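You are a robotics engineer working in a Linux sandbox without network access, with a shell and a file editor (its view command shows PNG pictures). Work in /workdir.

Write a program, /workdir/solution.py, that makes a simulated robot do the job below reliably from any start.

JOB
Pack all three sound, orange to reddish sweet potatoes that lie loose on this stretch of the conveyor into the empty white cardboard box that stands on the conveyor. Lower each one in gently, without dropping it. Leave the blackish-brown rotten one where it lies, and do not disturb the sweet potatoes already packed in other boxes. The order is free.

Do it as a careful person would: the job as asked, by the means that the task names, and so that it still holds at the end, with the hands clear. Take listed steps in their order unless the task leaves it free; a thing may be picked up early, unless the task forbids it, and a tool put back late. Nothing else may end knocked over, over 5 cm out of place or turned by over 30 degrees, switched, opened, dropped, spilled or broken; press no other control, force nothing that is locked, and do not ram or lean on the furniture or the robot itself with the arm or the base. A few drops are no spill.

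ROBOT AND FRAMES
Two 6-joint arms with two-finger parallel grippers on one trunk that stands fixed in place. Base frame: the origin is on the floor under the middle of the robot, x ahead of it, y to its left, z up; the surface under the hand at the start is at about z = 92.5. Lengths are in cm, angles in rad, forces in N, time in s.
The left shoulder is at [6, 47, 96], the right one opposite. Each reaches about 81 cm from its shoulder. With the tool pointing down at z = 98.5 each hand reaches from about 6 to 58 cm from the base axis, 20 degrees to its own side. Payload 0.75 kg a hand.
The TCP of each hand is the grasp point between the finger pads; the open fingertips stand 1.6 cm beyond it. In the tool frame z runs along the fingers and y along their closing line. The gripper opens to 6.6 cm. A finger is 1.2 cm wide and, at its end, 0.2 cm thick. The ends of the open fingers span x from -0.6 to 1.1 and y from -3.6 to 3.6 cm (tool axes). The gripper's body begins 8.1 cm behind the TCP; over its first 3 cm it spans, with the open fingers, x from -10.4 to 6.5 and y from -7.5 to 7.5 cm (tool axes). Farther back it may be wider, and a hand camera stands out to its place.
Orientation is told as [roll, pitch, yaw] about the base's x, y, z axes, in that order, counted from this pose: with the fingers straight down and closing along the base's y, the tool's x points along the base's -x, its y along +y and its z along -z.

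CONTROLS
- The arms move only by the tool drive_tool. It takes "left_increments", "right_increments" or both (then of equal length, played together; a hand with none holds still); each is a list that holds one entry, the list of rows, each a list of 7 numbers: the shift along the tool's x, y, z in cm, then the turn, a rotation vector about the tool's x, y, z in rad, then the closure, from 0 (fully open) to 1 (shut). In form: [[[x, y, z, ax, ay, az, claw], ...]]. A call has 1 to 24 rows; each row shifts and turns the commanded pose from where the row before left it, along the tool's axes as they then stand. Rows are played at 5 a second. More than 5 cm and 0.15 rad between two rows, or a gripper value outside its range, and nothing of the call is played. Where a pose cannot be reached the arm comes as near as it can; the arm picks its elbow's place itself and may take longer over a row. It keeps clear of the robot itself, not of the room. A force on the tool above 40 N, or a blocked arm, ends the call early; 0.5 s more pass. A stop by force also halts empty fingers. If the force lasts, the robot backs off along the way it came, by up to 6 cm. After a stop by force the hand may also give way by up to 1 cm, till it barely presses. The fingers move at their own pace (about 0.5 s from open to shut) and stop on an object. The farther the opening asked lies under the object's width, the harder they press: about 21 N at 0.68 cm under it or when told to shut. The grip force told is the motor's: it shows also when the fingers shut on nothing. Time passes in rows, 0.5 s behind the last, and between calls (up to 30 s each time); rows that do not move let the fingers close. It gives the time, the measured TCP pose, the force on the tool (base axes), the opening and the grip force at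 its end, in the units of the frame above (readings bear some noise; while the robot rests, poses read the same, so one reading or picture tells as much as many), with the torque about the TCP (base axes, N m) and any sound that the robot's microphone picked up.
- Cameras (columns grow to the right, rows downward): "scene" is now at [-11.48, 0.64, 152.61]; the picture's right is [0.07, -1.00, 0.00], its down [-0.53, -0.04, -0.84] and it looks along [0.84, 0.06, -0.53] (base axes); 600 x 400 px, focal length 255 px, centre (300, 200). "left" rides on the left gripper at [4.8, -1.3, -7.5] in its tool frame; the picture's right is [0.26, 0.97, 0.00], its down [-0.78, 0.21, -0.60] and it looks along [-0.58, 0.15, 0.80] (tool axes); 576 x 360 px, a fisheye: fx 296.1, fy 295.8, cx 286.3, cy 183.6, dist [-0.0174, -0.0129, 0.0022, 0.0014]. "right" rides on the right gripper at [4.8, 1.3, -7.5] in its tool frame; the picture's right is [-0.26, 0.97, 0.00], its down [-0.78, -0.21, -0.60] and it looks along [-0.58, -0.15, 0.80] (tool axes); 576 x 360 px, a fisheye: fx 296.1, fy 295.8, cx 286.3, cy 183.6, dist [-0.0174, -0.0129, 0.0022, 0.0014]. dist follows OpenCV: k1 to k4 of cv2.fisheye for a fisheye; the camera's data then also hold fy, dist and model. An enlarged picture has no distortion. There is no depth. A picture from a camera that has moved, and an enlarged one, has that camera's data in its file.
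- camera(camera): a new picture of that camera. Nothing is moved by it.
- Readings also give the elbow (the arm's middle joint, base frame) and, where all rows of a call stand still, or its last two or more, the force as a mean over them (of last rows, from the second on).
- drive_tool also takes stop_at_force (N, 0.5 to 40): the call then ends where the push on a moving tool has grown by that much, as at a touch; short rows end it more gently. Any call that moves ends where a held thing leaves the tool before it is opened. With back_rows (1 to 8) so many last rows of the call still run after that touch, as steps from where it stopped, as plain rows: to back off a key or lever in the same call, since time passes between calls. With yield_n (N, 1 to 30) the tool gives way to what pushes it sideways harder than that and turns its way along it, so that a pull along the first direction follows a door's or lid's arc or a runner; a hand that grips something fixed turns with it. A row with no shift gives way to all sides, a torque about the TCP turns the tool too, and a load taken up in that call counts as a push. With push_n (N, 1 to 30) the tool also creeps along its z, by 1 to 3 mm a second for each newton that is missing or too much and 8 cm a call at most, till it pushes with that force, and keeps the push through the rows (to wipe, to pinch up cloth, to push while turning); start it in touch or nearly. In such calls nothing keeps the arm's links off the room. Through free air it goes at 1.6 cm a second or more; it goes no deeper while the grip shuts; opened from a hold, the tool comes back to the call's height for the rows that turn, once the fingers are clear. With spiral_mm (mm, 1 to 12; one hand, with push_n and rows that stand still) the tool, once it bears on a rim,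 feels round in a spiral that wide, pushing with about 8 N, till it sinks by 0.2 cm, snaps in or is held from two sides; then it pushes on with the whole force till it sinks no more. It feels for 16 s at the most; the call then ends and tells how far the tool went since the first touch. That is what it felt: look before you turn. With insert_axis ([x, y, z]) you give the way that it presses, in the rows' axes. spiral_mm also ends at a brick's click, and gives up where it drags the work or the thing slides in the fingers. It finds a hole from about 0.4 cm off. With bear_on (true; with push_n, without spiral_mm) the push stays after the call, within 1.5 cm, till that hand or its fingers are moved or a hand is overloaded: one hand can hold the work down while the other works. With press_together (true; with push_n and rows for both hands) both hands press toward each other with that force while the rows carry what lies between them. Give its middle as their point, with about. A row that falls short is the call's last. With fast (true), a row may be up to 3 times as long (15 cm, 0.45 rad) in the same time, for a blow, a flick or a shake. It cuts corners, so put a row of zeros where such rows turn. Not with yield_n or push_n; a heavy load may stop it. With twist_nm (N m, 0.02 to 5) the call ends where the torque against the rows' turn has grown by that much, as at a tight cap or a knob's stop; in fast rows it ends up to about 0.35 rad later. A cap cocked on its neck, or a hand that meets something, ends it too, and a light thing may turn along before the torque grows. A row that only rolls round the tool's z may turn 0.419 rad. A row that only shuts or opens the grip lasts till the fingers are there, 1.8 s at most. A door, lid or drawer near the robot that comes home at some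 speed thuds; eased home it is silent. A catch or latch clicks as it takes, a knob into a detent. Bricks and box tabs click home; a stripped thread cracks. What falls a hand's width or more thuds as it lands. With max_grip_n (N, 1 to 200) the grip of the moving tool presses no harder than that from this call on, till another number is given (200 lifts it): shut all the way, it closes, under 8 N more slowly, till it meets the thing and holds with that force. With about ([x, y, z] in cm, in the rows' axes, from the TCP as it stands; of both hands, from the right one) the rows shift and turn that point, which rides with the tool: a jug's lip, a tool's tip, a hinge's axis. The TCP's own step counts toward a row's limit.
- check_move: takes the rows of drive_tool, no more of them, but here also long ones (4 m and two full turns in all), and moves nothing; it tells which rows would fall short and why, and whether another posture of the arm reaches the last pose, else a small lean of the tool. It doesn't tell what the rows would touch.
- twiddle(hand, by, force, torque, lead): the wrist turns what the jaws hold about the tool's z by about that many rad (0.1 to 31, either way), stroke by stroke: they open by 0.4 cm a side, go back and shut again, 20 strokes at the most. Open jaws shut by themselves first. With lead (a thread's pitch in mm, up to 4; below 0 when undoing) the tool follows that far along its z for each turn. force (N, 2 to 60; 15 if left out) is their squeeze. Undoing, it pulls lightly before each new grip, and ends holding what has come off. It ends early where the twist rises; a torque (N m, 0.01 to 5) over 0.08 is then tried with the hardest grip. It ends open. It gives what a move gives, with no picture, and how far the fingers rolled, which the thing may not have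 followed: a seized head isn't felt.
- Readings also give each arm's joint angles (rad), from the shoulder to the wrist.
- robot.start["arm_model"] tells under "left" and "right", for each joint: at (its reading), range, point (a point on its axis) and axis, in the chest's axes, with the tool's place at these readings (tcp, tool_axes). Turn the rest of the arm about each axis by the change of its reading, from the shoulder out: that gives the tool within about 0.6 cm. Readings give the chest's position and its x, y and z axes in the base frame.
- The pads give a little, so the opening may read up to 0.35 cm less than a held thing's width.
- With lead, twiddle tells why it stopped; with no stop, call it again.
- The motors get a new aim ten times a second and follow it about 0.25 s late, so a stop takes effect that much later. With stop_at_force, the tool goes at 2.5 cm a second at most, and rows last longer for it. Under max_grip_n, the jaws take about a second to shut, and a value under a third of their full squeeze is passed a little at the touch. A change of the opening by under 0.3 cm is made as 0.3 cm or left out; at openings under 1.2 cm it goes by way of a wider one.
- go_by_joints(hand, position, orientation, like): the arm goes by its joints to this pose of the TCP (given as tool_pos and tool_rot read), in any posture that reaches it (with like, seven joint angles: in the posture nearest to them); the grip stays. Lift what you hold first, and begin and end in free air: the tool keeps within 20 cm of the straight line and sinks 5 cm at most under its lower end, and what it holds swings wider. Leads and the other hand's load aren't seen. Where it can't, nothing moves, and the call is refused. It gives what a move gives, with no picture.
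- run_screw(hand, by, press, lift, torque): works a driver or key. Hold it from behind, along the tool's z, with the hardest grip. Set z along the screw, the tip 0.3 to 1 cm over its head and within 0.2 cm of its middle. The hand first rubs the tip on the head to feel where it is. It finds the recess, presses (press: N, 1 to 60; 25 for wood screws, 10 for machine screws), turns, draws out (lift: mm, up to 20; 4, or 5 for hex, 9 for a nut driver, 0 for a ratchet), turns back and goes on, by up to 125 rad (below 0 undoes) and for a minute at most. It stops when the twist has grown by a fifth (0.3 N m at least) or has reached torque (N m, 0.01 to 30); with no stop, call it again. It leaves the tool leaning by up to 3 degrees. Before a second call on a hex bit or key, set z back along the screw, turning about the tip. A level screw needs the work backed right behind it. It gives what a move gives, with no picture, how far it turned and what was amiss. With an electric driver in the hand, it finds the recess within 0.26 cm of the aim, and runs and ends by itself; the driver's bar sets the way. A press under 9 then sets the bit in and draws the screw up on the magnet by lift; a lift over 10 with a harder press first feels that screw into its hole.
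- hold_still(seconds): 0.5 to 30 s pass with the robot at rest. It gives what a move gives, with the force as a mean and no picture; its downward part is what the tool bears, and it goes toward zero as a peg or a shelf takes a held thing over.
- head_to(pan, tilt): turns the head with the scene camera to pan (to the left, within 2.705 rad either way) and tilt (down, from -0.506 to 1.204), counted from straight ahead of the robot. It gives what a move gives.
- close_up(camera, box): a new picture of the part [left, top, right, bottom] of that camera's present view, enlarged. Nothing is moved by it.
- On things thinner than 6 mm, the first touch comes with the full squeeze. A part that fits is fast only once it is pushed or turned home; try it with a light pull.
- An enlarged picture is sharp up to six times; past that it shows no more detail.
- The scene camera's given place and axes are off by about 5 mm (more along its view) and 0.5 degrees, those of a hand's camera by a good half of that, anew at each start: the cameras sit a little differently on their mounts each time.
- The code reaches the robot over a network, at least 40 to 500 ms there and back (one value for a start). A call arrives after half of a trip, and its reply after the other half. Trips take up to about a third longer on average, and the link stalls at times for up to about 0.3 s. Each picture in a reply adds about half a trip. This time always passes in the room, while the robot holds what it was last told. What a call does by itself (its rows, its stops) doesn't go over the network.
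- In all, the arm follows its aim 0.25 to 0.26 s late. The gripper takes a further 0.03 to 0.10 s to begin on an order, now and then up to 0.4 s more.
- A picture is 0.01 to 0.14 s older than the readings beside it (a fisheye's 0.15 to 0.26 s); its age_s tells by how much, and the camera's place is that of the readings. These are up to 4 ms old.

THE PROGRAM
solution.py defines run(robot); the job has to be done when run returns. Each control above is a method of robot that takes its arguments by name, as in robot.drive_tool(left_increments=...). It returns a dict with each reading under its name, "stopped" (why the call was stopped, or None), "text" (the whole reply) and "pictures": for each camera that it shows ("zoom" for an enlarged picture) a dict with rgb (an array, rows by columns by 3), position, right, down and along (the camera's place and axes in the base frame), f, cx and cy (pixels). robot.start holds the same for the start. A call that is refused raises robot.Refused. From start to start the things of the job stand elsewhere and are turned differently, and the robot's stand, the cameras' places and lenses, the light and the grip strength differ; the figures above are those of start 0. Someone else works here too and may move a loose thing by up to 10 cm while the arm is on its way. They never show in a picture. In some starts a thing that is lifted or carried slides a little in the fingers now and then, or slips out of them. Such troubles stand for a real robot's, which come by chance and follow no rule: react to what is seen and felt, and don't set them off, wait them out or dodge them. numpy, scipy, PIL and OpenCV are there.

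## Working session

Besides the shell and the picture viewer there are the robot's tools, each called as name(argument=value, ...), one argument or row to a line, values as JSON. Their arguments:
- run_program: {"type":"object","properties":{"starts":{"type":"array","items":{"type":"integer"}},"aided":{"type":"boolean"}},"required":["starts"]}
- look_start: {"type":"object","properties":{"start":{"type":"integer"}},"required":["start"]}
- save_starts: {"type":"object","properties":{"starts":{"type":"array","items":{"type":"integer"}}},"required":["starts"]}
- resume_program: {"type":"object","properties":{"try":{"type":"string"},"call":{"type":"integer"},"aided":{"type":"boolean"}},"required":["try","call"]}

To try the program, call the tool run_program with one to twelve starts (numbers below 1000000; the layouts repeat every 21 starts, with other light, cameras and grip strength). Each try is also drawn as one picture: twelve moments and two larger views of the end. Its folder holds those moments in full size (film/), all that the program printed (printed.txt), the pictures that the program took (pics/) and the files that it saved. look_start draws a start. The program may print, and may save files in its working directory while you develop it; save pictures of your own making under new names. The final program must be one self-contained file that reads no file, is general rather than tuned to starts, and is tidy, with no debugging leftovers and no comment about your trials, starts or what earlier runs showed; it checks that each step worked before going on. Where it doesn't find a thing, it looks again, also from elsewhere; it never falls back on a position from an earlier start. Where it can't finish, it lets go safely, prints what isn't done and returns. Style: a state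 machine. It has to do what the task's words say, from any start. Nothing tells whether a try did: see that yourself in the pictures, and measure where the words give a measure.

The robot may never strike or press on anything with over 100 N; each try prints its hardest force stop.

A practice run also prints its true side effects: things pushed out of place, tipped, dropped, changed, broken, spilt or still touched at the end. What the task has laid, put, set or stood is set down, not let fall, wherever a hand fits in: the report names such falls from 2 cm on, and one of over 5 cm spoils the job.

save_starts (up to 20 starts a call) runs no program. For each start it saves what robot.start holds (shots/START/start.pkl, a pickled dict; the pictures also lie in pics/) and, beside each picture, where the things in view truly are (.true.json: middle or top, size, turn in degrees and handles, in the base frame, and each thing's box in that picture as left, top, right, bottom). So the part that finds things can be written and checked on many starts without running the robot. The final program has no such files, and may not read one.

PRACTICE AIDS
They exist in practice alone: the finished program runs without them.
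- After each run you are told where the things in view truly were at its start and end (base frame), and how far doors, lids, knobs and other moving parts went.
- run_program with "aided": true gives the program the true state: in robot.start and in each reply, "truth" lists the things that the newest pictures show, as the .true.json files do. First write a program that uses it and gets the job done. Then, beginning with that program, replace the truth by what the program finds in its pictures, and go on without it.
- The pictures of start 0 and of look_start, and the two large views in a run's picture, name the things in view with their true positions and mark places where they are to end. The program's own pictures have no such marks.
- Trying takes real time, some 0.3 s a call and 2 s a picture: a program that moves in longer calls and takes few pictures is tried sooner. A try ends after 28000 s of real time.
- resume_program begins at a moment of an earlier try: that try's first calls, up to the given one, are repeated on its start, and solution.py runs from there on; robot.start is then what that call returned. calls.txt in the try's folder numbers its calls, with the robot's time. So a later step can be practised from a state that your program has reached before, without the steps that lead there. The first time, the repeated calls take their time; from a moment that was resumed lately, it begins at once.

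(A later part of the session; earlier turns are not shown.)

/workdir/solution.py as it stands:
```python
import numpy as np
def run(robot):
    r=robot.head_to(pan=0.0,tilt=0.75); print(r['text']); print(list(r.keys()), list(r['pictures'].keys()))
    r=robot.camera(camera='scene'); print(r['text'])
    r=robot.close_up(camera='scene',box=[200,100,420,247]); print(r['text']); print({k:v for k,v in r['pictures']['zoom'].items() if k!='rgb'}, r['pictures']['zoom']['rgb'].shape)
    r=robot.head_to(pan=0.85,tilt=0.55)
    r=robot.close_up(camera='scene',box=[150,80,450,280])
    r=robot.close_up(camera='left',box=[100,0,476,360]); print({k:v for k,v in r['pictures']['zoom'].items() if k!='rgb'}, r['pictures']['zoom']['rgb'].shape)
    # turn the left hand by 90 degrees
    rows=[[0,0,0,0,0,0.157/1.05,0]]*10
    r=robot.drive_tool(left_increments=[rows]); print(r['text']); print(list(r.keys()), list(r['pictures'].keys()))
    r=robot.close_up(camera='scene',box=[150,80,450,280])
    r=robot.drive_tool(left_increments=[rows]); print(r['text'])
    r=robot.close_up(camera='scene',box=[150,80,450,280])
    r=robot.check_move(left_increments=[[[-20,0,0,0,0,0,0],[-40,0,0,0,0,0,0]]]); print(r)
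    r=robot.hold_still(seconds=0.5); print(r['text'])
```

run_program(
  starts=[0],
  aided=true,
)

```text
start 0: the program ran to its end; ended at 14 s after 12 calls; force stops 0; side effects: none; picture: runs/003_start0/film.png
truly, at the start (base frame, cm): sweet potato middle [42.1, -30.3, 94.1], turned 120.0 degrees; empty sweet potato box middle [48.2, 0.0, 100.3], turned 90.0 degrees; sweet potato middle [40.5, 39.4, 94.4], turned -62.0 degrees; sweet potato middle [52.8, 29.6, 94.4], turned 131.0 degrees; rotten sweet potato middle [83.2, 39.4, 94.1], turned -88.0 degrees
truly, at the end (base frame, cm): sweet potato middle [42.1, -30.3, 94.1], turned 120.0 degrees; empty sweet potato box middle [48.2, 0.0, 100.3], turned 90.0 degrees; sweet potato middle [40.5, 39.4, 94.4], turned -62.0 degrees; sweet potato middle [52.8, 29.6, 94.4], turned 131.0 degrees; rotten sweet potato middle [83.2, 39.4, 94.1], turned -88.0 degrees

left_gripper_force: 0.0
left_joint angles: [0.0, -0.337, 0.0, 1.587, -0.002, 1.901, -2.988]
left_elbow: [1.7, 47.01, 126.3]
right_tool_pos: [30.02, -46.98, 115.87]
right_tool_rot: [0.002, 0.005, -0.003]
right_wrist_force: [-0.8, -1.0, -1.4]
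right_wrist_torque: [0.06, 0.04, 0.0]
right_width: 6.59
right_gripper_force: 0.0
right_joint angles: [0.0, -0.337, 0.0, 1.583, 0.002, 1.901, 0.003]
right_elbow: [1.71, -46.99, 126.3]
left joints allow a turn about the tool's z of: [0.0, -5.934]
chest position: [-0.01, -0.0, 96.01]
chest axes: [[1.0, 0.0, 0.0], [0.0, 1.0, 0.0], [0.0, 0.0, 1.0]]
head pan, tilt: [0.85, 0.552]
{'stopped': None, 'text': "left hand would fall short: row 2 (row 2: the arm would meet the robot's body; short by 34.5 cm and 0.0 rad; no clear posture reaches the last pose from here)", 'left hand would fall short': "row 2 (row 2: the arm would meet the robot's body; short by 34.5 cm and 0.0 rad; no clear posture reaches the last pose from here)", 'truth': [{'name': 'sweet potato', 'centre': [42.1, -30.3, 94.1], 'size': [15.0, 3.8, 3.2], 'yaw': 120.0, 'tilt': 0, 'foot_top_z': [92.5, 95.7]}, {'name': 'empty sweet potato box', 'centre': [48.2, 0.0, 100.3], 'size': [40.0, 30.0, 14.3], 'yaw': 90.0, 'tilt': 3, 'foot_top_z': [92.5, 108.2]}, {'name': 'sweet potato', 'centre': [40.5, 39.4, 94.4], 'size': [8.5, 4.6, 3.8], 'yaw': -62.0, 'tilt': 0, 'foot_top_z': [92.5, 96.3]}, {'name': 'sweet potato', 'centre': [52.8, 29.6, 94.4], 'size': [8.8, 4.5, 3.9], 'yaw': 131.0, 'tilt': 0, 'foot_top_z': [92.5, 96.4]}, {'name': 'rotten sweet potato', 'centre': [83.2, 39.4, 94.1], 'size': [10.0, 4.8, 3.3], 'yaw': -88.0, 'tilt': 0, 'foot_top_z': [92.5, 95.8]}], 'pictures': {}}
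t: 13.8
left_tool_pos: [30.0, 47.03, 115.81]
left_tool_rot: [-0.003, -0.009, -2.99]
left_wrist_force: [-0.8, -0.2, -1.9]
left_mean force: [-1.44, 0.17, -1.16]
left_wrist_torque: [-0.11, 0.11, 0.01]
left_width: 6.59
left_gripper_force: 0.0
left_joint angles: [0.0, -0.337, 0.0, 1.587, -0.002, 1.901, -2.991]
left_elbow: [1.7, 47.01, 126.3]
right_tool_pos: [30.03, -46.98, 115.88]
right_tool_rot: [0.002, 0.005, -0.003]
right_wrist_force: [-0.7, -0.5, -0.5]
right_mean force: [-1.0, -0.27, -0.54]
right_wrist_torque: [0.06, 0.05, 0.03]
right_width: 6.59
right_gripper_force: 0.1
right_joint angles: [0.0, -0.337, 0.0, 1.583, 0.002, 1.901, 0.003]
right_elbow: [1.71, -46.99, 126.3]
chest position: [-0.01, -0.0, 96.01]
chest axes: [[1.0, 0.0, 0.0], [0.0, 1.0, 0.0], [0.0, 0.0, 1.0]]
head pan, tilt: [0.85, 0.552]
```

```bash
cd /workdir && ls -R runs/003_start0 | head -80; cat runs/003_start0/calls.txt; grep -v "^left_\|^right_\|^chest" runs/003_start0/printed.txt | cut -c1-700 | head -40
```

```text
runs/003_start0:
calls.txt
film
film.png
pics
printed.txt
solution.py

runs/003_start0/film:
00_0s.png
01_0s.png
02_2s.png
03_2s.png
04_2s.png
05_8s.png
06_8s.png
07_14s.png
08_14s.png
09_14s.png
10_14s.png
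11_14s.png

runs/003_start0/pics:
000_left.json
000_left.png
000_right.json
000_right.png
000_scene.json
000_scene.png
002_scene.json
002_scene.png
003_zoom.json
003_zoom.png
005_zoom.json
005_zoom.png
006_zoom.json
006_zoom.png
009_zoom.json
009_zoom.png
011_zoom.json
011_zoom.png
1 1.3 s head_to
2 1.7 s camera
3 2.2 s close_up
4 4.3 s head_to
5 4.7 s close_up
6 5.2 s close_up
7 8.2 s drive_tool
8 8.5 s close_up
9 11.6 s drive_tool
10 11.9 s close_up
11 12.4 s check_move
12 13.8 s hold_still
t: 1.3
head pan, tilt: [0.002, 0.75]
['stopped', 'text', 't', 'left_tool_pos', 'left_tool_rot', 'left_wrist_force', 'left_wrist_torque', 'left_width', 'left_gripper_force', 'left_joint angles', 'left_elbow', 'right_tool_pos', 'right_tool_rot', 'right_wrist_force', 'right_wrist_torque', 'right_width', 'right_gripper_force', 'right_joint angles', 'right_elbow', 'chest position', 'chest axes', 'head pan, tilt', 'truth', 'pictures'] []
taken
2.72 times; it has an f, cx and cy of its own
{'position': array([-1.2150e+01,  1.0000e-02,  1.5094e+02]), 'right': array([ 0.0013, -1.    ,  0.    ]), 'down': array([-0.6822, -0.0009, -0.7312]), 'along': array([ 0.7312,  0.001 , -0.6822]), 'f': 693.9, 'cx': 272.8, 'cy': 272.1, 'age_s': 0.024} (400, 600, 3)
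{'position': array([ 25.18,  45.8 , 123.25]), 'right': array([-0.2529,  0.9675,  0.0018]), 'down': array([0.7821, 0.2034, 0.5889]), 'along': array([ 0.5695,  0.1504, -0.8082]), 'f': 314.8, 'cx': 283.9, 'cy': 295.8, 'age_s': 0.168} (576, 576, 3)
t: 8.2
left joints allow a turn about the tool's z of: [1.571, -4.538]
head pan, tilt: [0.85, 0.552]
['stopped', 'text', 't', 'left_tool_pos', 'left_tool_rot', 'left_wrist_force', 'left_wrist_torque', 'left_width', 'left_gripper_force', 'left_joint angles', 'left_elbow', 'right_tool_pos', 'right_tool_rot', 'right_wrist_force', 'right_wrist_torque', 'right_width', 'right_gripper_force', 'right_joint angles', 'right_elbow', "left joints allow a turn about the tool's z of", 'chest position', 'chest axes', 'head pan, tilt', 'truth', 'pictures'] []
t: 11.6
left joints allow a turn about the tool's z of: [0.0, -5.934]
head pan, tilt: [0.85, 0.552]
{'stopped': None, 'text': "left hand would fall short: row 2 (row 2: the arm would meet the robot's body; short by 34.5 cm and 0.0 rad; no clear posture reaches the last pose from here)", 'left hand would fall short': "row 2 (row 2: the arm would meet the robot's body; short by 34.5 cm and 0.0 rad; no clear posture reaches the last pose from here)", 'truth': [{'name': 'sweet potato', 'centre': [42.1, -30.3, 94.1], 'size': [15.0, 3.8, 3.2], 'yaw': 120.0, 'tilt': 0, 'foot_top_z': [92.5, 95.7]}, {'name': 'empty sweet potato box', 'centre': [48.2, 0.0, 100.3], 'size': [40.0, 30.0, 14.3], 'yaw': 90.0, 'tilt': 3, 'foot_top_z': [92.5, 108.2]}, {'name': 'sweet potato', 'centre': [40.5, 39.4, 94.4], 
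t: 13.8
head pan, tilt: [0.85, 0.552]
```

View /workdir/runs/003_start0/film.png

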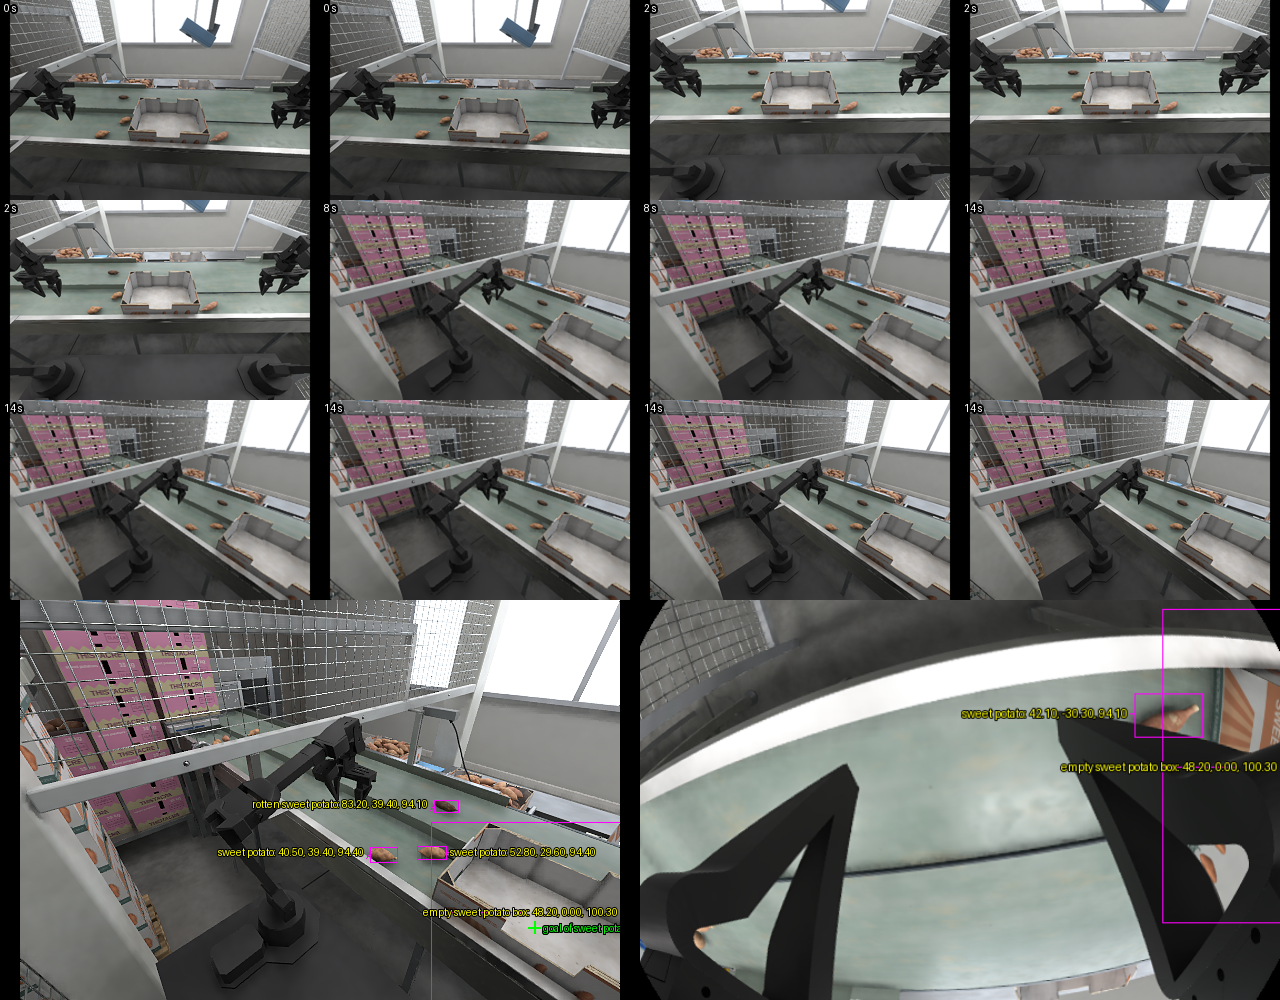

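```bash
cd /workdir && python3 -c "
from PIL import Image
W=Image.new('RGB',(1200,800))
for i,n in enumerate(['003','005','009','011']):
    W.paste(Image.open(f'runs/003_start0/pics/{n}_zoom.png'),((i%2)*600,(i//2)*400))
W.resize((1800,1200),Image.LANCZOS).save('pics/a.png')
"; cat runs/003_start0/pics/00[356]_zoom.json
```

```text
{"position": [-12.15, 0.01, 150.94], "right": [0.0013, -1.0, 0.0], "down": [-0.6822, -0.0009, -0.7312], "along": [0.7312, 0.001, -0.6822], "f": 693.9, "cx": 272.8, "cy": 272.1, "age_s": 0.024}{"position": [-14.58, 6.97, 152.73], "right": [0.7513, -0.66, 0.0], "down": [-0.3456, -0.3934, -0.852], "along": [0.5623, 0.6401, -0.5236], "f": 510.0, "cx": 300.0, "cy": 240.0, "age_s": 0.037}{"position": [25.18, 45.8, 123.25], "right": [-0.2529, 0.9675, 0.0018], "down": [0.7821, 0.2034, 0.5889], "along": [0.5695, 0.1504, -0.8082], "f": 314.8, "cx": 283.9, "cy": 295.8, "age_s": 0.168}
```

View /workdir/pics/a.png

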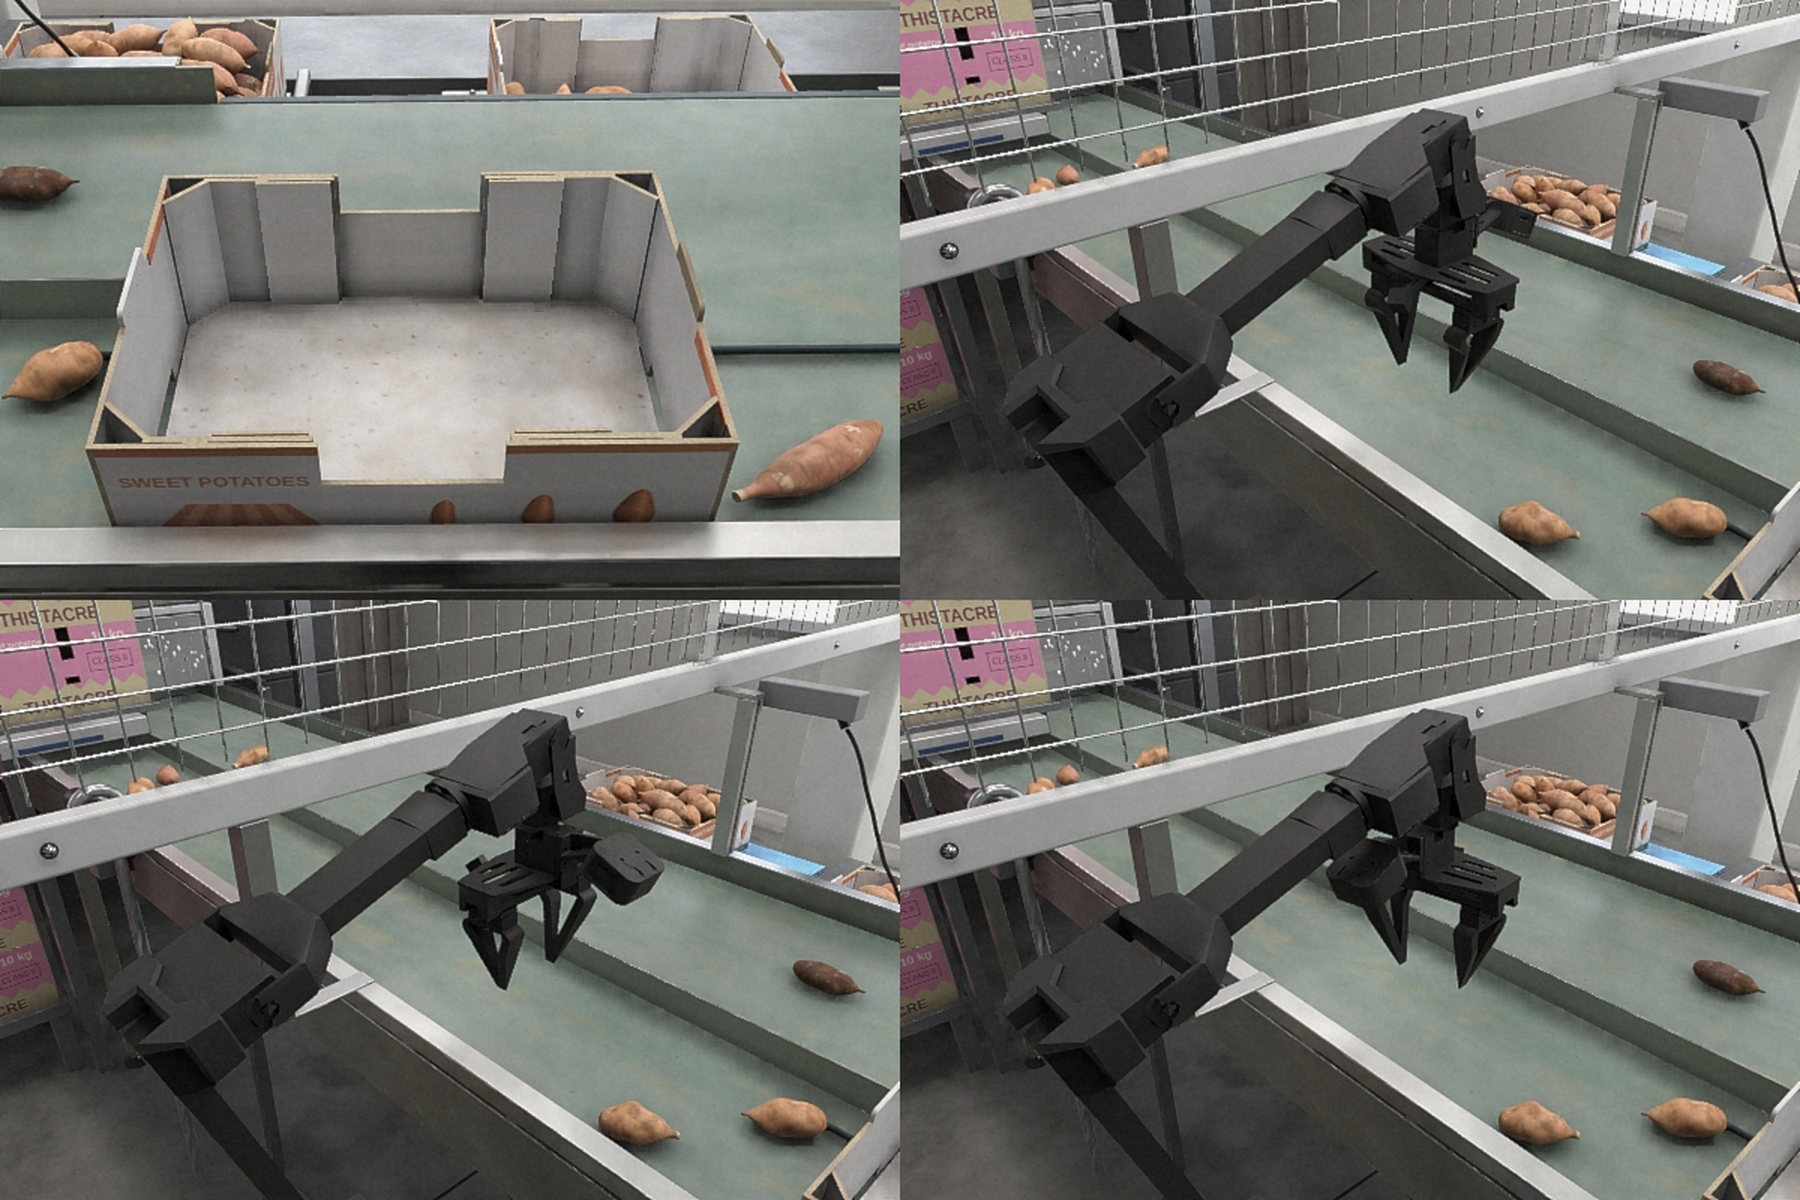

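```bash
mkdir -p /workdir/dev && cd /workdir/dev && cat > g.py <<'EOF'
import numpy as np, cv2, json, pickle
from scipy.spatial.transform import Rotation as Rot
from PIL import Image
def load(path):
    p=json.load(open(path+'.json'))
    p={k:(np.array(v,float) if isinstance(v,list) else v) for k,v in p.items()}
    p['rgb']=np.array(Image.open(path+'.png').convert('RGB'))
    return p
def axes(p): return np.array([p['right'],p['down'],p['along']],float).T
def proj(p,P):
    c=(np.atleast_2d(P)-p['position'])@axes(p)
    if p.get('model')=='fisheye':
        r=np.hypot(c[:,0],c[:,1])+1e-12; th=np.arctan2(r,c[:,2]); k=p['dist']
        d=th*(1+k[0]*th**2+k[1]*th**4+k[2]*th**6+k[3]*th**8)
        return np.c_[p['cx']+p['f']*d*c[:,0]/r,p['cy']+p['fy']*d*c[:,1]/r]
    return np.c_[p['cx']+p['f']*c[:,0]/c[:,2],p['cy']+p['f']*c[:,1]/c[:,2]]
def rays(p,uv):
    uv=np.atleast_2d(uv).astype(float)
    x=(uv[:,0]-p['cx'])/p['f']; y=(uv[:,1]-p['cy'])/p.get('fy',p['f'])
    if p.get('model')=='fisheye':
        d=np.hypot(x,y)+1e-12; th=d.copy(); k=p['dist']
        for _ in range(8): th=d/(1+k[0]*th**2+k[1]*th**4+k[2]*th**6+k[3]*th**8)
        c=np.c_[np.sin(th)*x/d,np.sin(th)*y/d,np.cos(th)]
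    else:
        c=np.c_[x,y,np.ones_like(x)]; c/=np.linalg.norm(c,axis=1)[:,None]
    return c@axes(p).T
def onz(p,uv,z):
    r=rays(p,uv); return p['position']+r*((z-p['position'][2])/r[:,2])[:,None]
def onx(p,uv,x):
    r=rays(p,uv); return p['position']+r*((x-p['position'][0])/r[:,0])[:,None]
EOF
python3 -c "
from g import *
np.set_printoptions(precision=1,suppress=True)
for s in range(21):
    out=f'{s:2d} '
    for c in ['scene','left','right']:
        p=load(f'../shots/{s}/pics/000_{c}')
        e=[]
        for t in json.load(open(f'../shots/{s}/pics/000_{c}.true.json'))['things']:
            if 'box' in t['name'] or 'box' not in t: continue
            b=t['box']
            if b[0]<=0 or b[2]>=p['rgb'].shape[1]-1 or b[1]<=0 or b[3]>=p['rgb'].shape[0]-1: continue
            d=np.array([(b[0]+b[2])/2,(b[1]+b[3])/2])-proj(p,t['centre'])[0]
            e.append(np.degrees(d/p['f']))
        out+=f'{c} '+(str(np.mean(e,0)) if c=='scene' else ' '.join(map(str,e)))+' | '
    print(out)
p=load('../runs/003_start0/pics/003_zoom')
print(onz(p,np.array([[88,447],[738,440]])/1.5,105.5),onz(p,np.array([[163,175],[657,172]])/1.5,106.9))
"

```

```text
 0 scene [-0.  0.] | left [ 3.6 -0.6] [1.9 0.3] | right [ 5.3 -3.5] | 
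 1 scene [-0.5  0. ] | left [ 2.3 -1.3] | right [-4.5 -0.4] | 
 2 scene [ 0.2 -0.2] | left [2.  1.9] [3.2 1.8] | right [ -1.8 -10.9] | 
 3 scene [ 0.7 -0.3] | left [0.2 1.3] [1.1 1.5] | right [0.9 0.6] | 
 4 scene [ 0.5 -0.3] | left [ 1.2 -1.5] [2.4 0.1] | right [-2.7 -6.4] | 
 5 scene [-0.1 -0. ] | left [ 4.2 -2.4] [ 2.7 -1.5] | right [ 0.3 -1.8] | 
 6 scene [0.5 0.8] | left [2.2 1.5] [1.6 1.7] | right [-10.   -2.8] | 
 7 scene [0.6 0.6] | left  | right [-2.5 -6.2] | 
 8 scene [0.2 0.3] | left [ 2.5 -0.3] [ 3.4 -0.2] | right [-0.1 -2.1] | 
 9 scene [-0.1 -0. ] | left [ 2.8 -0.3] [ 1.9 -1.3] | right [-1.  -9.1] | 
10 scene [-0.3 -0.1] | left [ 5.1 -0.5] [ 0.9 -0.8] | right  | 
11 scene [-0.3 -0.7] | left [ 1.3 -0.6] | right [-0.5  4.1] | 
12 scene [-0.5  0.6] | left [ 1.1 -1.8] | right [-1.1  1.5] | 
13 scene [ 0.6 -0.4] | left [0.3 1.8] [3.  2.7] [1.4 2.3] | right [-3.3  0.3] | 
14 scene [-0.9 -0.5] | left [-4.8 -2.9] | right [-8.4  1. ] | 
15 scene [0.6 0.3] | left [-2.8 -1. ] | right [-2.2 -2.1] | 
16 scene [0.4 0.1] | left [3.2 1.3] | right [-1.6 -6. ] | 
17 scene [-1.  -0.2] | left [-2.2 -0.4] [0.4 1.6] | right [-8.   0.2] | 
18 scene [ 0.3 -0.5] | left [ 1.1 -1.1] [-0.7  0.9] | right [-6.2  0.5] | 
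19 scene [-0.1  0.6] | left [ 2.3 -1.7] [0.1 1. ] | right  | 
20 scene [-0.  -0.2] | left [2.6 0.3] [3.4 1.6] | right [-3.9  1. ] | 
[[ 33.   19.8 105.5]
 [ 33.7 -20.3 105.5]] [[ 62.9  20.2 106.9]
 [ 63.4 -20.2 106.9]]
```

```bash
cd /workdir/dev && cat > ov.py <<'EOF'
from g import *
import sys
def line(im,p,a,b,col,S=1):
    P=np.linspace(a,b,40); c=(P-p['position'])@axes(p); P=P[c[:,2]>0.15*np.linalg.norm(c,axis=1)]
    if len(P)<2: return
    cv2.polylines(im,[np.round((proj(p,P))*S*4).astype(np.int32)],False,col,1,cv2.LINE_AA,2)
def things(im,p,T,S=1):
    for t in T:
        c=np.array(t['centre']); y=np.radians(t['yaw']); u=np.array([np.cos(y),np.sin(y),0]); v=np.array([-u[1],u[0],0]); s=t['size']
        if 'box' in t['name']:
            K=[c+u*a*20+v*b*15+[0,0,5.9-0.7*b*np.sign(u[1])] for a,b in [(1,1),(1,-1),(-1,-1),(-1,1)]]
            for i in range(4):
                line(im,p,K[i],K[(i+1)%4],(255,0,255),S); line(im,p,K[i],K[i]-[0,0,13],(255,0,255),S); line(im,p,K[i]-[0,0,13],K[(i+1)%4]-[0,0,13],(255,0,255),S)
        else:
            line(im,p,c-u*s[0]/2,c+u*s[0]/2,(0,255,255),S); line(im,p,c-v*s[1]/2,c+v*s[1]/2,(0,255,255),S)
if __name__=='__main__':
    ims=[]
    for s in [2,6,14]:
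        row=[]
        for c in ['left','right']:
            p=load(f'../shots/{s}/pics/000_{c}'); im=p['rgb'].copy()
            things(im,p,json.load(open(f'../shots/{s}/pics/000_{c}.true.json'))['things'])
            row.append(im)
        ims.append(np.hstack(row))
    Image.fromarray(np.vstack(ims)).save('../pics/a.png')
EOF
python3 ov.py
```

```text
(no output)
```

View /workdir/pics/a.png

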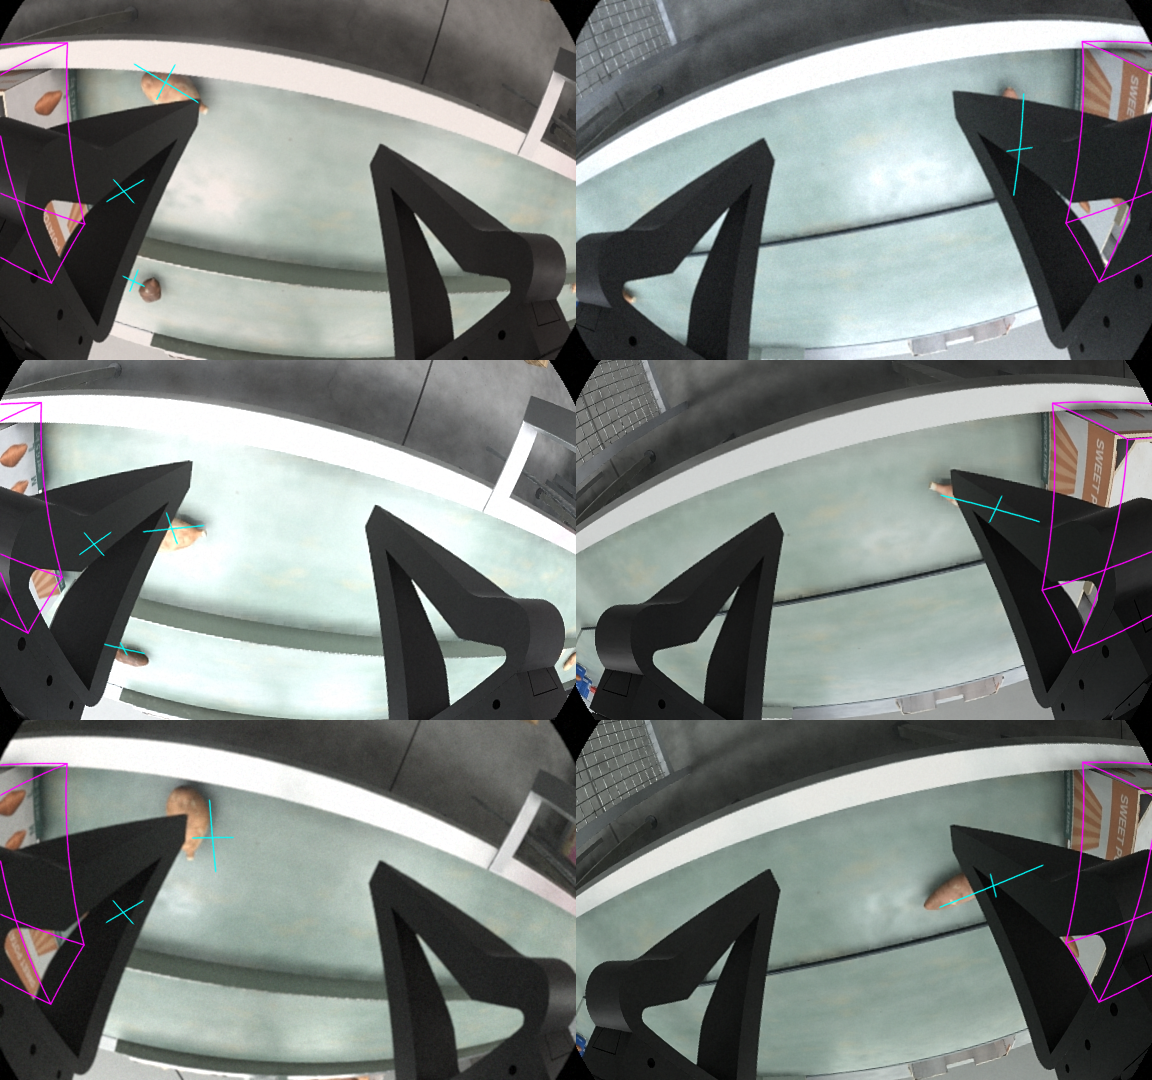

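```bash
cd /workdir/dev && cat > prof.py <<'EOF'
from g import *
import matplotlib
EOF
python3 -c "import matplotlib; print(matplotlib.__version__)"; python3 -c "import sklearn" ; python3 -c "import torch"; python3 -c "import numba"; python3 --version
cat > rect.py <<'EOF'
from g import *
def rect(p,z,x0=15,x1=115,y0=-90,y1=90,S=5):
    X,Y=np.meshgrid(np.arange(x1,x0,-1/S),np.arange(y1,y0,-1/S),indexing='ij')
    P=np.c_[X.ravel(),Y.ravel(),np.full(X.size,z)]
    uv=proj(p,P).astype(np.float32); uv[((P-p['position'])@p['along'])<1]=-10
    im=cv2.remap(p['rgb'],uv[:,0].reshape(X.shape),uv[:,1].reshape(X.shape),cv2.INTER_LINEAR)
    for x in range(int(np.ceil(x0/10))*10,x1,10):
        r=int((x1-x)*S); im[r,::4]=(255,255,0); cv2.putText(im,str(x),(0,r),0,.4,(255,0,0))
    for y in range(int(np.ceil(y0/10))*10,y1,10):
        r=min(int((y1-y)*S),im.shape[1]-1); im[::4,r]=(255,255,0); cv2.putText(im,str(y),(r,10),0,.4,(255,0,0))
    return im
if __name__=='__main__':
    a=rect(load('../runs/003_start0/pics/002_scene'),92.5)
    b=rect(load('../shots/0/pics/000_left'),92.5)
    Image.fromarray(np.vstack([a,b])).save('../pics/a.png')
EOF
python3 rect.py
```

```text
Python 3.13.15Traceback (most recent call last):
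  File "<string>", line 1, in <module>
    import matplotlib; print(matplotlib.__version__)
    ^^^^^^^^^^^^^^^^^
ModuleNotFoundError: No module named 'matplotlib'
Traceback (most recent call last):
  File "<string>", line 1, in <module>
    import sklearn
ModuleNotFoundError: No module named 'sklearn'
Traceback (most recent call last):
  File "<string>", line 1, in <module>
    import torch
ModuleNotFoundError: No module named 'torch'
Traceback (most recent call last):
  File "<string>", line 1, in <module>
    import numba
ModuleNotFoundError: No module named 'numba'
```

View /workdir/pics/a.png

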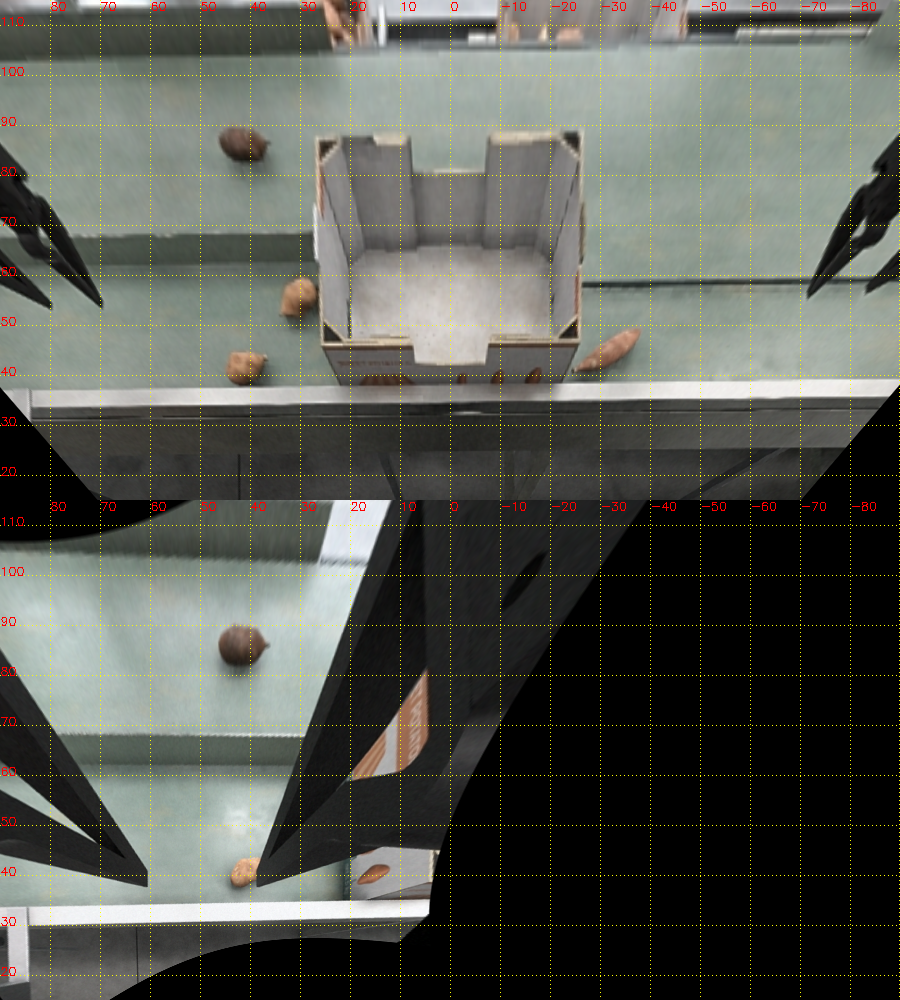

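```bash
cd /workdir && cat > dev/lib0.py <<'EOF'
import numpy as np
from scipy.spatial.transform import Rotation as Rot
np.set_printoptions(precision=2,suppress=True,linewidth=200)
R0=np.diag([-1.,1,-1])
def rpy(r): return Rot.from_euler('xyz',r).as_matrix()@R0
def pose(r,h): return np.array(r[h+'_tool_pos'],float),rpy(r[h+'_tool_rot'])
def rows_to(p,R,p1,R1,claw,step=3.,turn=.12):
    w=Rot.from_matrix(R.T@R1).as_rotvec()
    n=max(1,int(np.ceil(max(np.linalg.norm(p1-p)/step,np.linalg.norm(w)/turn))))
    out=[]
    for i in range(n):
        Ri=R@Rot.from_rotvec(w*i/n).as_matrix()
        out.append([*map(float,Ri.T@(p1-p)/n),*map(float,w/n),float(claw)])
    return out
class Arm:
    def __init__(s,robot,h):
        s.robot=robot;s.h=h;s.p,s.R=pose(robot.start,h);s.claw=0;s.r=robot.start
    def show(s,tag=''):
        r=s.r;p,R=pose(r,s.h)
        print(tag,'t',r['t'],'cmd',s.p,'err',p-s.p,'rerr',np.degrees(Rot.from_matrix(R@s.R.T).as_rotvec()),'F',r[s.h+'_wrist_force'],r.get(s.h+'_mean force'),'w',r[s.h+'_width'],r[s.h+'_gripper_force'],r['stopped'])
    def go(s,p,R=None,claw=None,step=3.,tag='',**kw):
        p=np.array(p,float);R=s.R if R is None else R
        if claw is not None:s.claw=claw
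        rows=rows_to(s.p,s.R,p,R,s.claw,step)
        for i in range(0,len(rows),24):
            s.r=s.robot.drive_tool(**{s.h+'_increments':[rows[i:i+24]]},**kw)
        s.p,s.R=p,R
        s.show(tag)
        if s.r['stopped']: print(s.r['text'][:400])
        return s.r
EOF
cat dev/lib0.py > solution.py; cat >> solution.py <<'EOF'
def zoom_at(robot,P,half):
    r=robot.camera(camera='scene');p=r['pictures']['scene']
    c=np.array([p['right'],p['down'],p['along']])@(P-p['position'])
    u=p['cx']+p['f']*c[0]/c[2];v=p['cy']+p['f']*c[1]/c[2];k=p['f']*half/c[2]
    robot.close_up(camera='scene',box=[int(u-1.5*k),int(v-k),int(u+1.5*k),int(v+k)])
def run(robot):
    L=Arm(robot,'left')
    for i in range(2): L.go(L.p,tag='zero')
    L.go([45,47,110],tag='a')
    for i in range(2): L.go(L.p,tag='zero')
    L.go([45,50,100],tag='b')
    L.go([45,50,96],tag='c')
    for i in range(12): L.go(L.p-[0,0,.4],tag='down')
    L.go([45,50,98],tag='up')
    L.go([45,50,91],tag='stop5',stop_at_force=5,step=.5)
    L.p,L.R=pose(L.r,'left')
    L.go(L.p,tag='zero')
    L.go([45,50,105],tag='up')
    L.go([35,35,118],R0)
    cam=np.array([-14.,5,153])
    P=np.array([30,25,120.])
    d=P+[0,0,6]-cam;d/=np.linalg.norm(d)
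    robot.head_to(pan=float(np.arctan2(d[1],d[0])),tilt=float(-np.arcsin(d[2])))
    y=np.cross([0,0,1],d);y/=np.linalg.norm(y)
    x=-d;z=np.cross(x,y)
    print(x,y,z)
    R=np.array([x,y,z]).T
    print(robot.check_move(left_increments=[rows_to(L.p,L.R,P,R,0)])['text'])
    L.go(P,R,tag='front');print(L.r['left_joint angles'],L.r['left_tool_pos'],L.r['left_tool_rot'])
    zoom_at(robot,P-6*z,9)
    L.go(P,R@Rot.from_rotvec([0,0,1.571]).as_matrix(),tag='side');print(L.r['left_joint angles'],L.r['left_tool_pos'],L.r['left_tool_rot'])
    zoom_at(robot,P-6*z,9)
    L.go(P,R,claw=.5,tag='front');print(L.r['left_joint angles'],L.r['left_tool_pos'],L.r['left_tool_rot'])
    L.go(P,R,claw=.5,tag='front')
    zoom_at(robot,P-6*z,9)
EOF
```

```text
(no output)
```

run_program(
  starts=[0],
  aided=true,
)

```text
start 0: the program ran to its end; ended at 45 s after 36 calls; force stops 1, the hardest at 42 N; side effects: none; picture: runs/004_start0/film.png
truly, at the start (base frame, cm): sweet potato middle [42.1, -30.3, 94.1], turned 120.0 degrees; empty sweet potato box middle [48.2, 0.0, 100.3], turned 90.0 degrees; sweet potato middle [40.5, 39.4, 94.4], turned -62.0 degrees; sweet potato middle [52.8, 29.6, 94.4], turned 131.0 degrees; rotten sweet potato middle [83.2, 39.4, 94.1], turned -88.0 degrees
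truly, at the end (base frame, cm): sweet potato middle [42.1, -30.3, 94.1], turned 120.0 degrees; empty sweet potato box middle [48.2, 0.0, 100.3], turned 90.0 degrees; sweet potato middle [40.5, 39.4, 94.4], turned -62.0 degrees; sweet potato middle [52.8, 29.6, 94.4], turned 131.0 degrees; rotten sweet potato middle [83.2, 39.4, 94.1], turned -88.0 degrees
ght_tool_pos: [29.99, -46.99, 115.86]
right_tool_rot: [0.002, 0.007, -0.003]
right_wrist_force: 
down t 21.8 cmd [45.  50.  91.2] err [ 0.19 -0.04  2.99] rerr [ 0.42 -2.    1.32] F [-0.3, -0.4, 8.1] None w 6.59 0.2 None
up t 23.3 cmd [45. 50. 98.] err [-0.22 -0.01  1.14] rerr [ 0.29 -0.17  1.03] F [-1.5, -1.2, -9.1] None w 6.59 0.1 None
stop5 t 24.8 cmd [45. 50. 91.] err [0.12 0.02 8.2 ] rerr [ 0.29 -1.09  1.03] F [7.6, 0.2, 2.1] None w 6.59 0.0 stopped in row 3 (left hand): the force on the tool changed by as much as was asked; the commanded pose now lies on the row's line, as far along as the tool got
t: 24.8
left_tool_pos: [45.12, 50.02, 99.2]
left_tool_rot: [0.005, -0.012, 0.016]
left_wrist_force: [7.6, 0.2, 2.1]
left_wrist_torque: [0.04, -0.24, -0.04]
left_width: 6.59
left_gripper_force: 0.0
left_joint angles: [-0.075, 0.122, 0.0, 1.646, -0.005, 1.363, -0.059]
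left_elbow: [15.5, 47.7, 125.1]
right_tool_pos: [29.98, -46.99, 115.86]
right_tool_rot: [0.002, 0.007, -0.003]
right_wrist_force: [0.
zero t 25.8 cmd [45.12 50.02 99.2 ] err [ 0.02  0.01 -0.36] rerr [ 0.12 -0.34  0.  ] F [15.2, 0.6, 3.5] [12.16, 0.85, 3.69] w 6.59 0.1 None
up t 27.1 cmd [ 45.  50. 105.] err [-0.18 -0.04 -1.13] rerr [-0.01  0.69 -0.  ] F [-0.9, 0.5, -9.4] None w 6.59 0.2 None
 t 29.6 cmd [ 35.  35. 118.] err [-0.13 -0.08 -0.99] rerr [0.92 0.23 0.17] F [-1.2, 0.0, -9.7] None w 6.59 0.0 None
[-0.79 -0.36  0.49] [-0.41  0.91  0.  ] [-0.44 -0.2  -0.87]
left hand would fall short: row 5 (row 5: joint 5 at its end (1 is at the shoulder); short by 1.7 cm and 0.105 rad; no clear posture reaches the last pose from here; it does with the tool turned by [-0.209, -0.087, 0.122] rad about the base axes)
front t 33.3 cmd [ 30.  25. 120.] err [ 1.02  3.13 -0.88] rerr [  2.69 -10.83  -7.48] F [-14.7, 9.2, -17.1] None w 6.59 0.1 None
[0.494, 0.061, 0.0, 1.08, 0.295, 2.19, 0.934] [31.02, 28.13, 119.12] [-0.024, 0.316, 0.286]
side t 38.0 cmd [ 30.  25. 120.] err [ 1.01  3.12 -0.86] rerr [  2.74 -10.69  -7.52] F [-1.6, 0.2, 0.2] None w 6.59 0.1 None
[0.496, 0.063, 0.0, 1.077, 0.295, 2.194, -0.637] [31.01, 28.12, 119.14] [-0.318, -0.021, -1.278]
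front t 42.7 cmd [ 30.  25. 120.] err [ 1.05  3.09 -0.88] rerr [  2.57 -10.99  -8.06] F [2.3, -1.5, 4.6] None w 3.31 0.1 None
[0.496, 0.063, 0.0, 1.077, 0.295, 2.192, 0.925] [31.05, 28.09, 119.12] [-0.026, 0.314, 0.275]
front t 43.7 cmd [ 30.  25. 120.] err [ 1.06  3.09 -0.89] rerr [  2.54 -10.88  -7.89] F [2.1, -0.4, 3.5] [1.51, -0.69, 3.58] w 3.31 0.1 None
```

```bash
cd /workdir && grep -v "^left_\|^right_\|^chest\|^t:" runs/004_start0/printed.txt | cut -c1-420 | head -24; python3 -c "
from PIL import Image
import glob
f=sorted(glob.glob('runs/004_start0/pics/*zoom.png'));print(f)
W=Image.new('RGB',(1800,400))
for i,n in enumerate(f): W.paste(Image.open(n).point(lambda v:255*(v/255)**.6),(i*600,0))
W.save('pics/a.png')"
```

```text
zero t 0.9 cmd [ 30.02  47.01 115.8 ] err [0. 0. 0.] rerr [0. 0. 0.] F [-0.2, 1.1, -1.6] [-0.61, 0.06, -1.81] w 6.59 0.1 None
zero t 1.9 cmd [ 30.02  47.01 115.8 ] err [-0.01  0.    0.  ] rerr [0. 0. 0.] F [-0.1, -0.6, -1.3] [-0.59, 0.11, -1.76] w 6.59 0.1 None
a t 4.0 cmd [ 45.  47. 110.] err [-0.36  0.06 -0.05] rerr [ 0.    0.69 -0.06] F [-16.8, 1.0, -9.7] None w 6.59 0.0 None
zero t 5.0 cmd [ 45.  47. 110.] err [-0.25  0.02 -0.09] rerr [ 0.    0.69 -0.06] F [-17.2, 1.4, -8.5] [-17.15, 0.46, -9.41] w 6.59 0.1 None
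zero t 6.1 cmd [ 45.  47. 110.] err [-0.23  0.01 -0.07] rerr [ 0.    0.57 -0.11] F [-15.8, 1.1, -8.6] [-15.49, 0.87, -7.7] w 6.59 0.1 None
b t 7.7 cmd [ 45.  50. 100.] err [ 0.1  -0.15  0.63] rerr [-0.   -0.23 -0.11] F [3.4, -1.3, 7.1] None w 6.59 0.0 None
c t 9.0 cmd [45. 50. 96.] err [ 0.14 -0.11  0.59] rerr [-0.   -0.23  0.  ] F [3.3, -0.9, 6.7] None w 6.59 0.1 None
down t 10.0 cmd [45.  50.  95.6] err [ 0.1  -0.11  0.49] rerr [-0.   -0.29  0.  ] F [4.2, 0.4, 7.0] None w 6.59 0.2 None
down t 11.0 cmd [45.  50.  95.2] err [ 0.1 -0.1  0.5] rerr [-0.   -0.29  0.  ] F [3.6, -1.1, 6.1] None w 6.59 0.1 None
down t 12.1 cmd [45.  50.  94.8] err [ 0.1  -0.11  0.55] rerr [-0.   -0.29  0.  ] F [3.5, 0.2, 8.0] None w 6.59 0.1 None
down t 13.1 cmd [45.  50.  94.4] err [ 0.08 -0.1   0.52] rerr [-0.   -0.29  0.  ] F [3.6, -0.2, 7.1] None w 6.59 0.1 None
down t 14.2 cmd [45. 50. 94.] err [ 0.08 -0.08  0.59] rerr [-0.   -0.29  0.  ] F [3.4, -0.4, 7.2] None w 6.59 0.0 None
down t 15.2 cmd [45.  50.  93.6] err [ 0.08 -0.06  0.6 ] rerr [-0.   -0.29  0.  ] F [4.8, 0.2, 10.3] None w 6.59 0.1 None
down t 16.3 cmd [45.  50.  93.2] err [ 0.12 -0.02  0.97] rerr [ 0.11 -0.52  0.17] F [7.5, -0.3, 20.9] None w 6.55 0.1 None
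down t 17.4 cmd [45.  50.  92.8] err [ 0.16 -0.02  1.35] rerr [ 0.17 -0.92  0.52] F [4.0, 0.8, 23.6] None w 6.55 0.1 None
down t 18.4 cmd [45.  50.  92.4] err [ 0.16 -0.01  1.74] rerr [ 0.29 -1.32  0.52] F [4.5, -0.4, 30.6] None w 6.55 0.0 None
down t 19.5 cmd [45. 50. 92.] err [0.17 0.01 2.12] rerr [ 0.29 -1.6   0.75] F [2.7, -0.6, 35.9] None w 6.52 0.1 None
down t 20.8 cmd [45.  50.  91.6] err [ 0.15 -0.04  2.58] rerr [ 0.42 -1.89  1.32] F [-5.3, -0.8, 0.7] None w 6.55 0.0 stopped in row 1 (left hand): the force on the tool passed its limit at 42 N (the readings are from after the stop); the commanded pose is now the measured one
down t 21.8 cmd [45.  50.  91.2] err [ 0.19 -0.04  2.99] rerr [ 0.42 -2.    1.32] F [-0.3, -0.4, 8.1] None w 6.59 0.2 None
up t 23.3 cmd [45. 50. 98.] err [-0.22 -0.01  1.14] rerr [ 0.29 -0.17  1.03] F [-1.5, -1.2, -9.1] None w 6.59 0.1 None
stop5 t 24.8 cmd [45. 50. 91.] err [0.12 0.02 8.2 ] rerr [ 0.29 -1.09  1.03] F [7.6, 0.2, 2.1] None w 6.59 0.0 stopped in row 3 (left hand): the force on the tool changed by as much as was asked; the commanded pose now lies on the row's line, as far along as the tool got
zero t 25.8 cmd [45.12 50.02 99.2 ] err [ 0.02  0.01 -0.36] rerr [ 0.12 -0.34  0.  ] F [15.2, 0.6, 3.5] [12.16, 0.85, 3.69] w 6.59 0.1 None
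up t 27.1 cmd [ 45.  50. 105.] err [-0.18 -0.04 -1.13] rerr [-0.01  0.69 -0.  ] F [-0.9, 0.5, -9.4] None w 6.59 0.2 None
 t 29.6 cmd [ 35.  35. 118.] err [-0.13 -0.08 -0.99] rerr [0.92 0.23 0.17] F [-1.2, 0.0, -9.7] None w 6.59 0.0 None
['runs/004_start0/pics/035_zoom.png', 'runs/004_start0/pics/038_zoom.png', 'runs/004_start0/pics/043_zoom.png']
```

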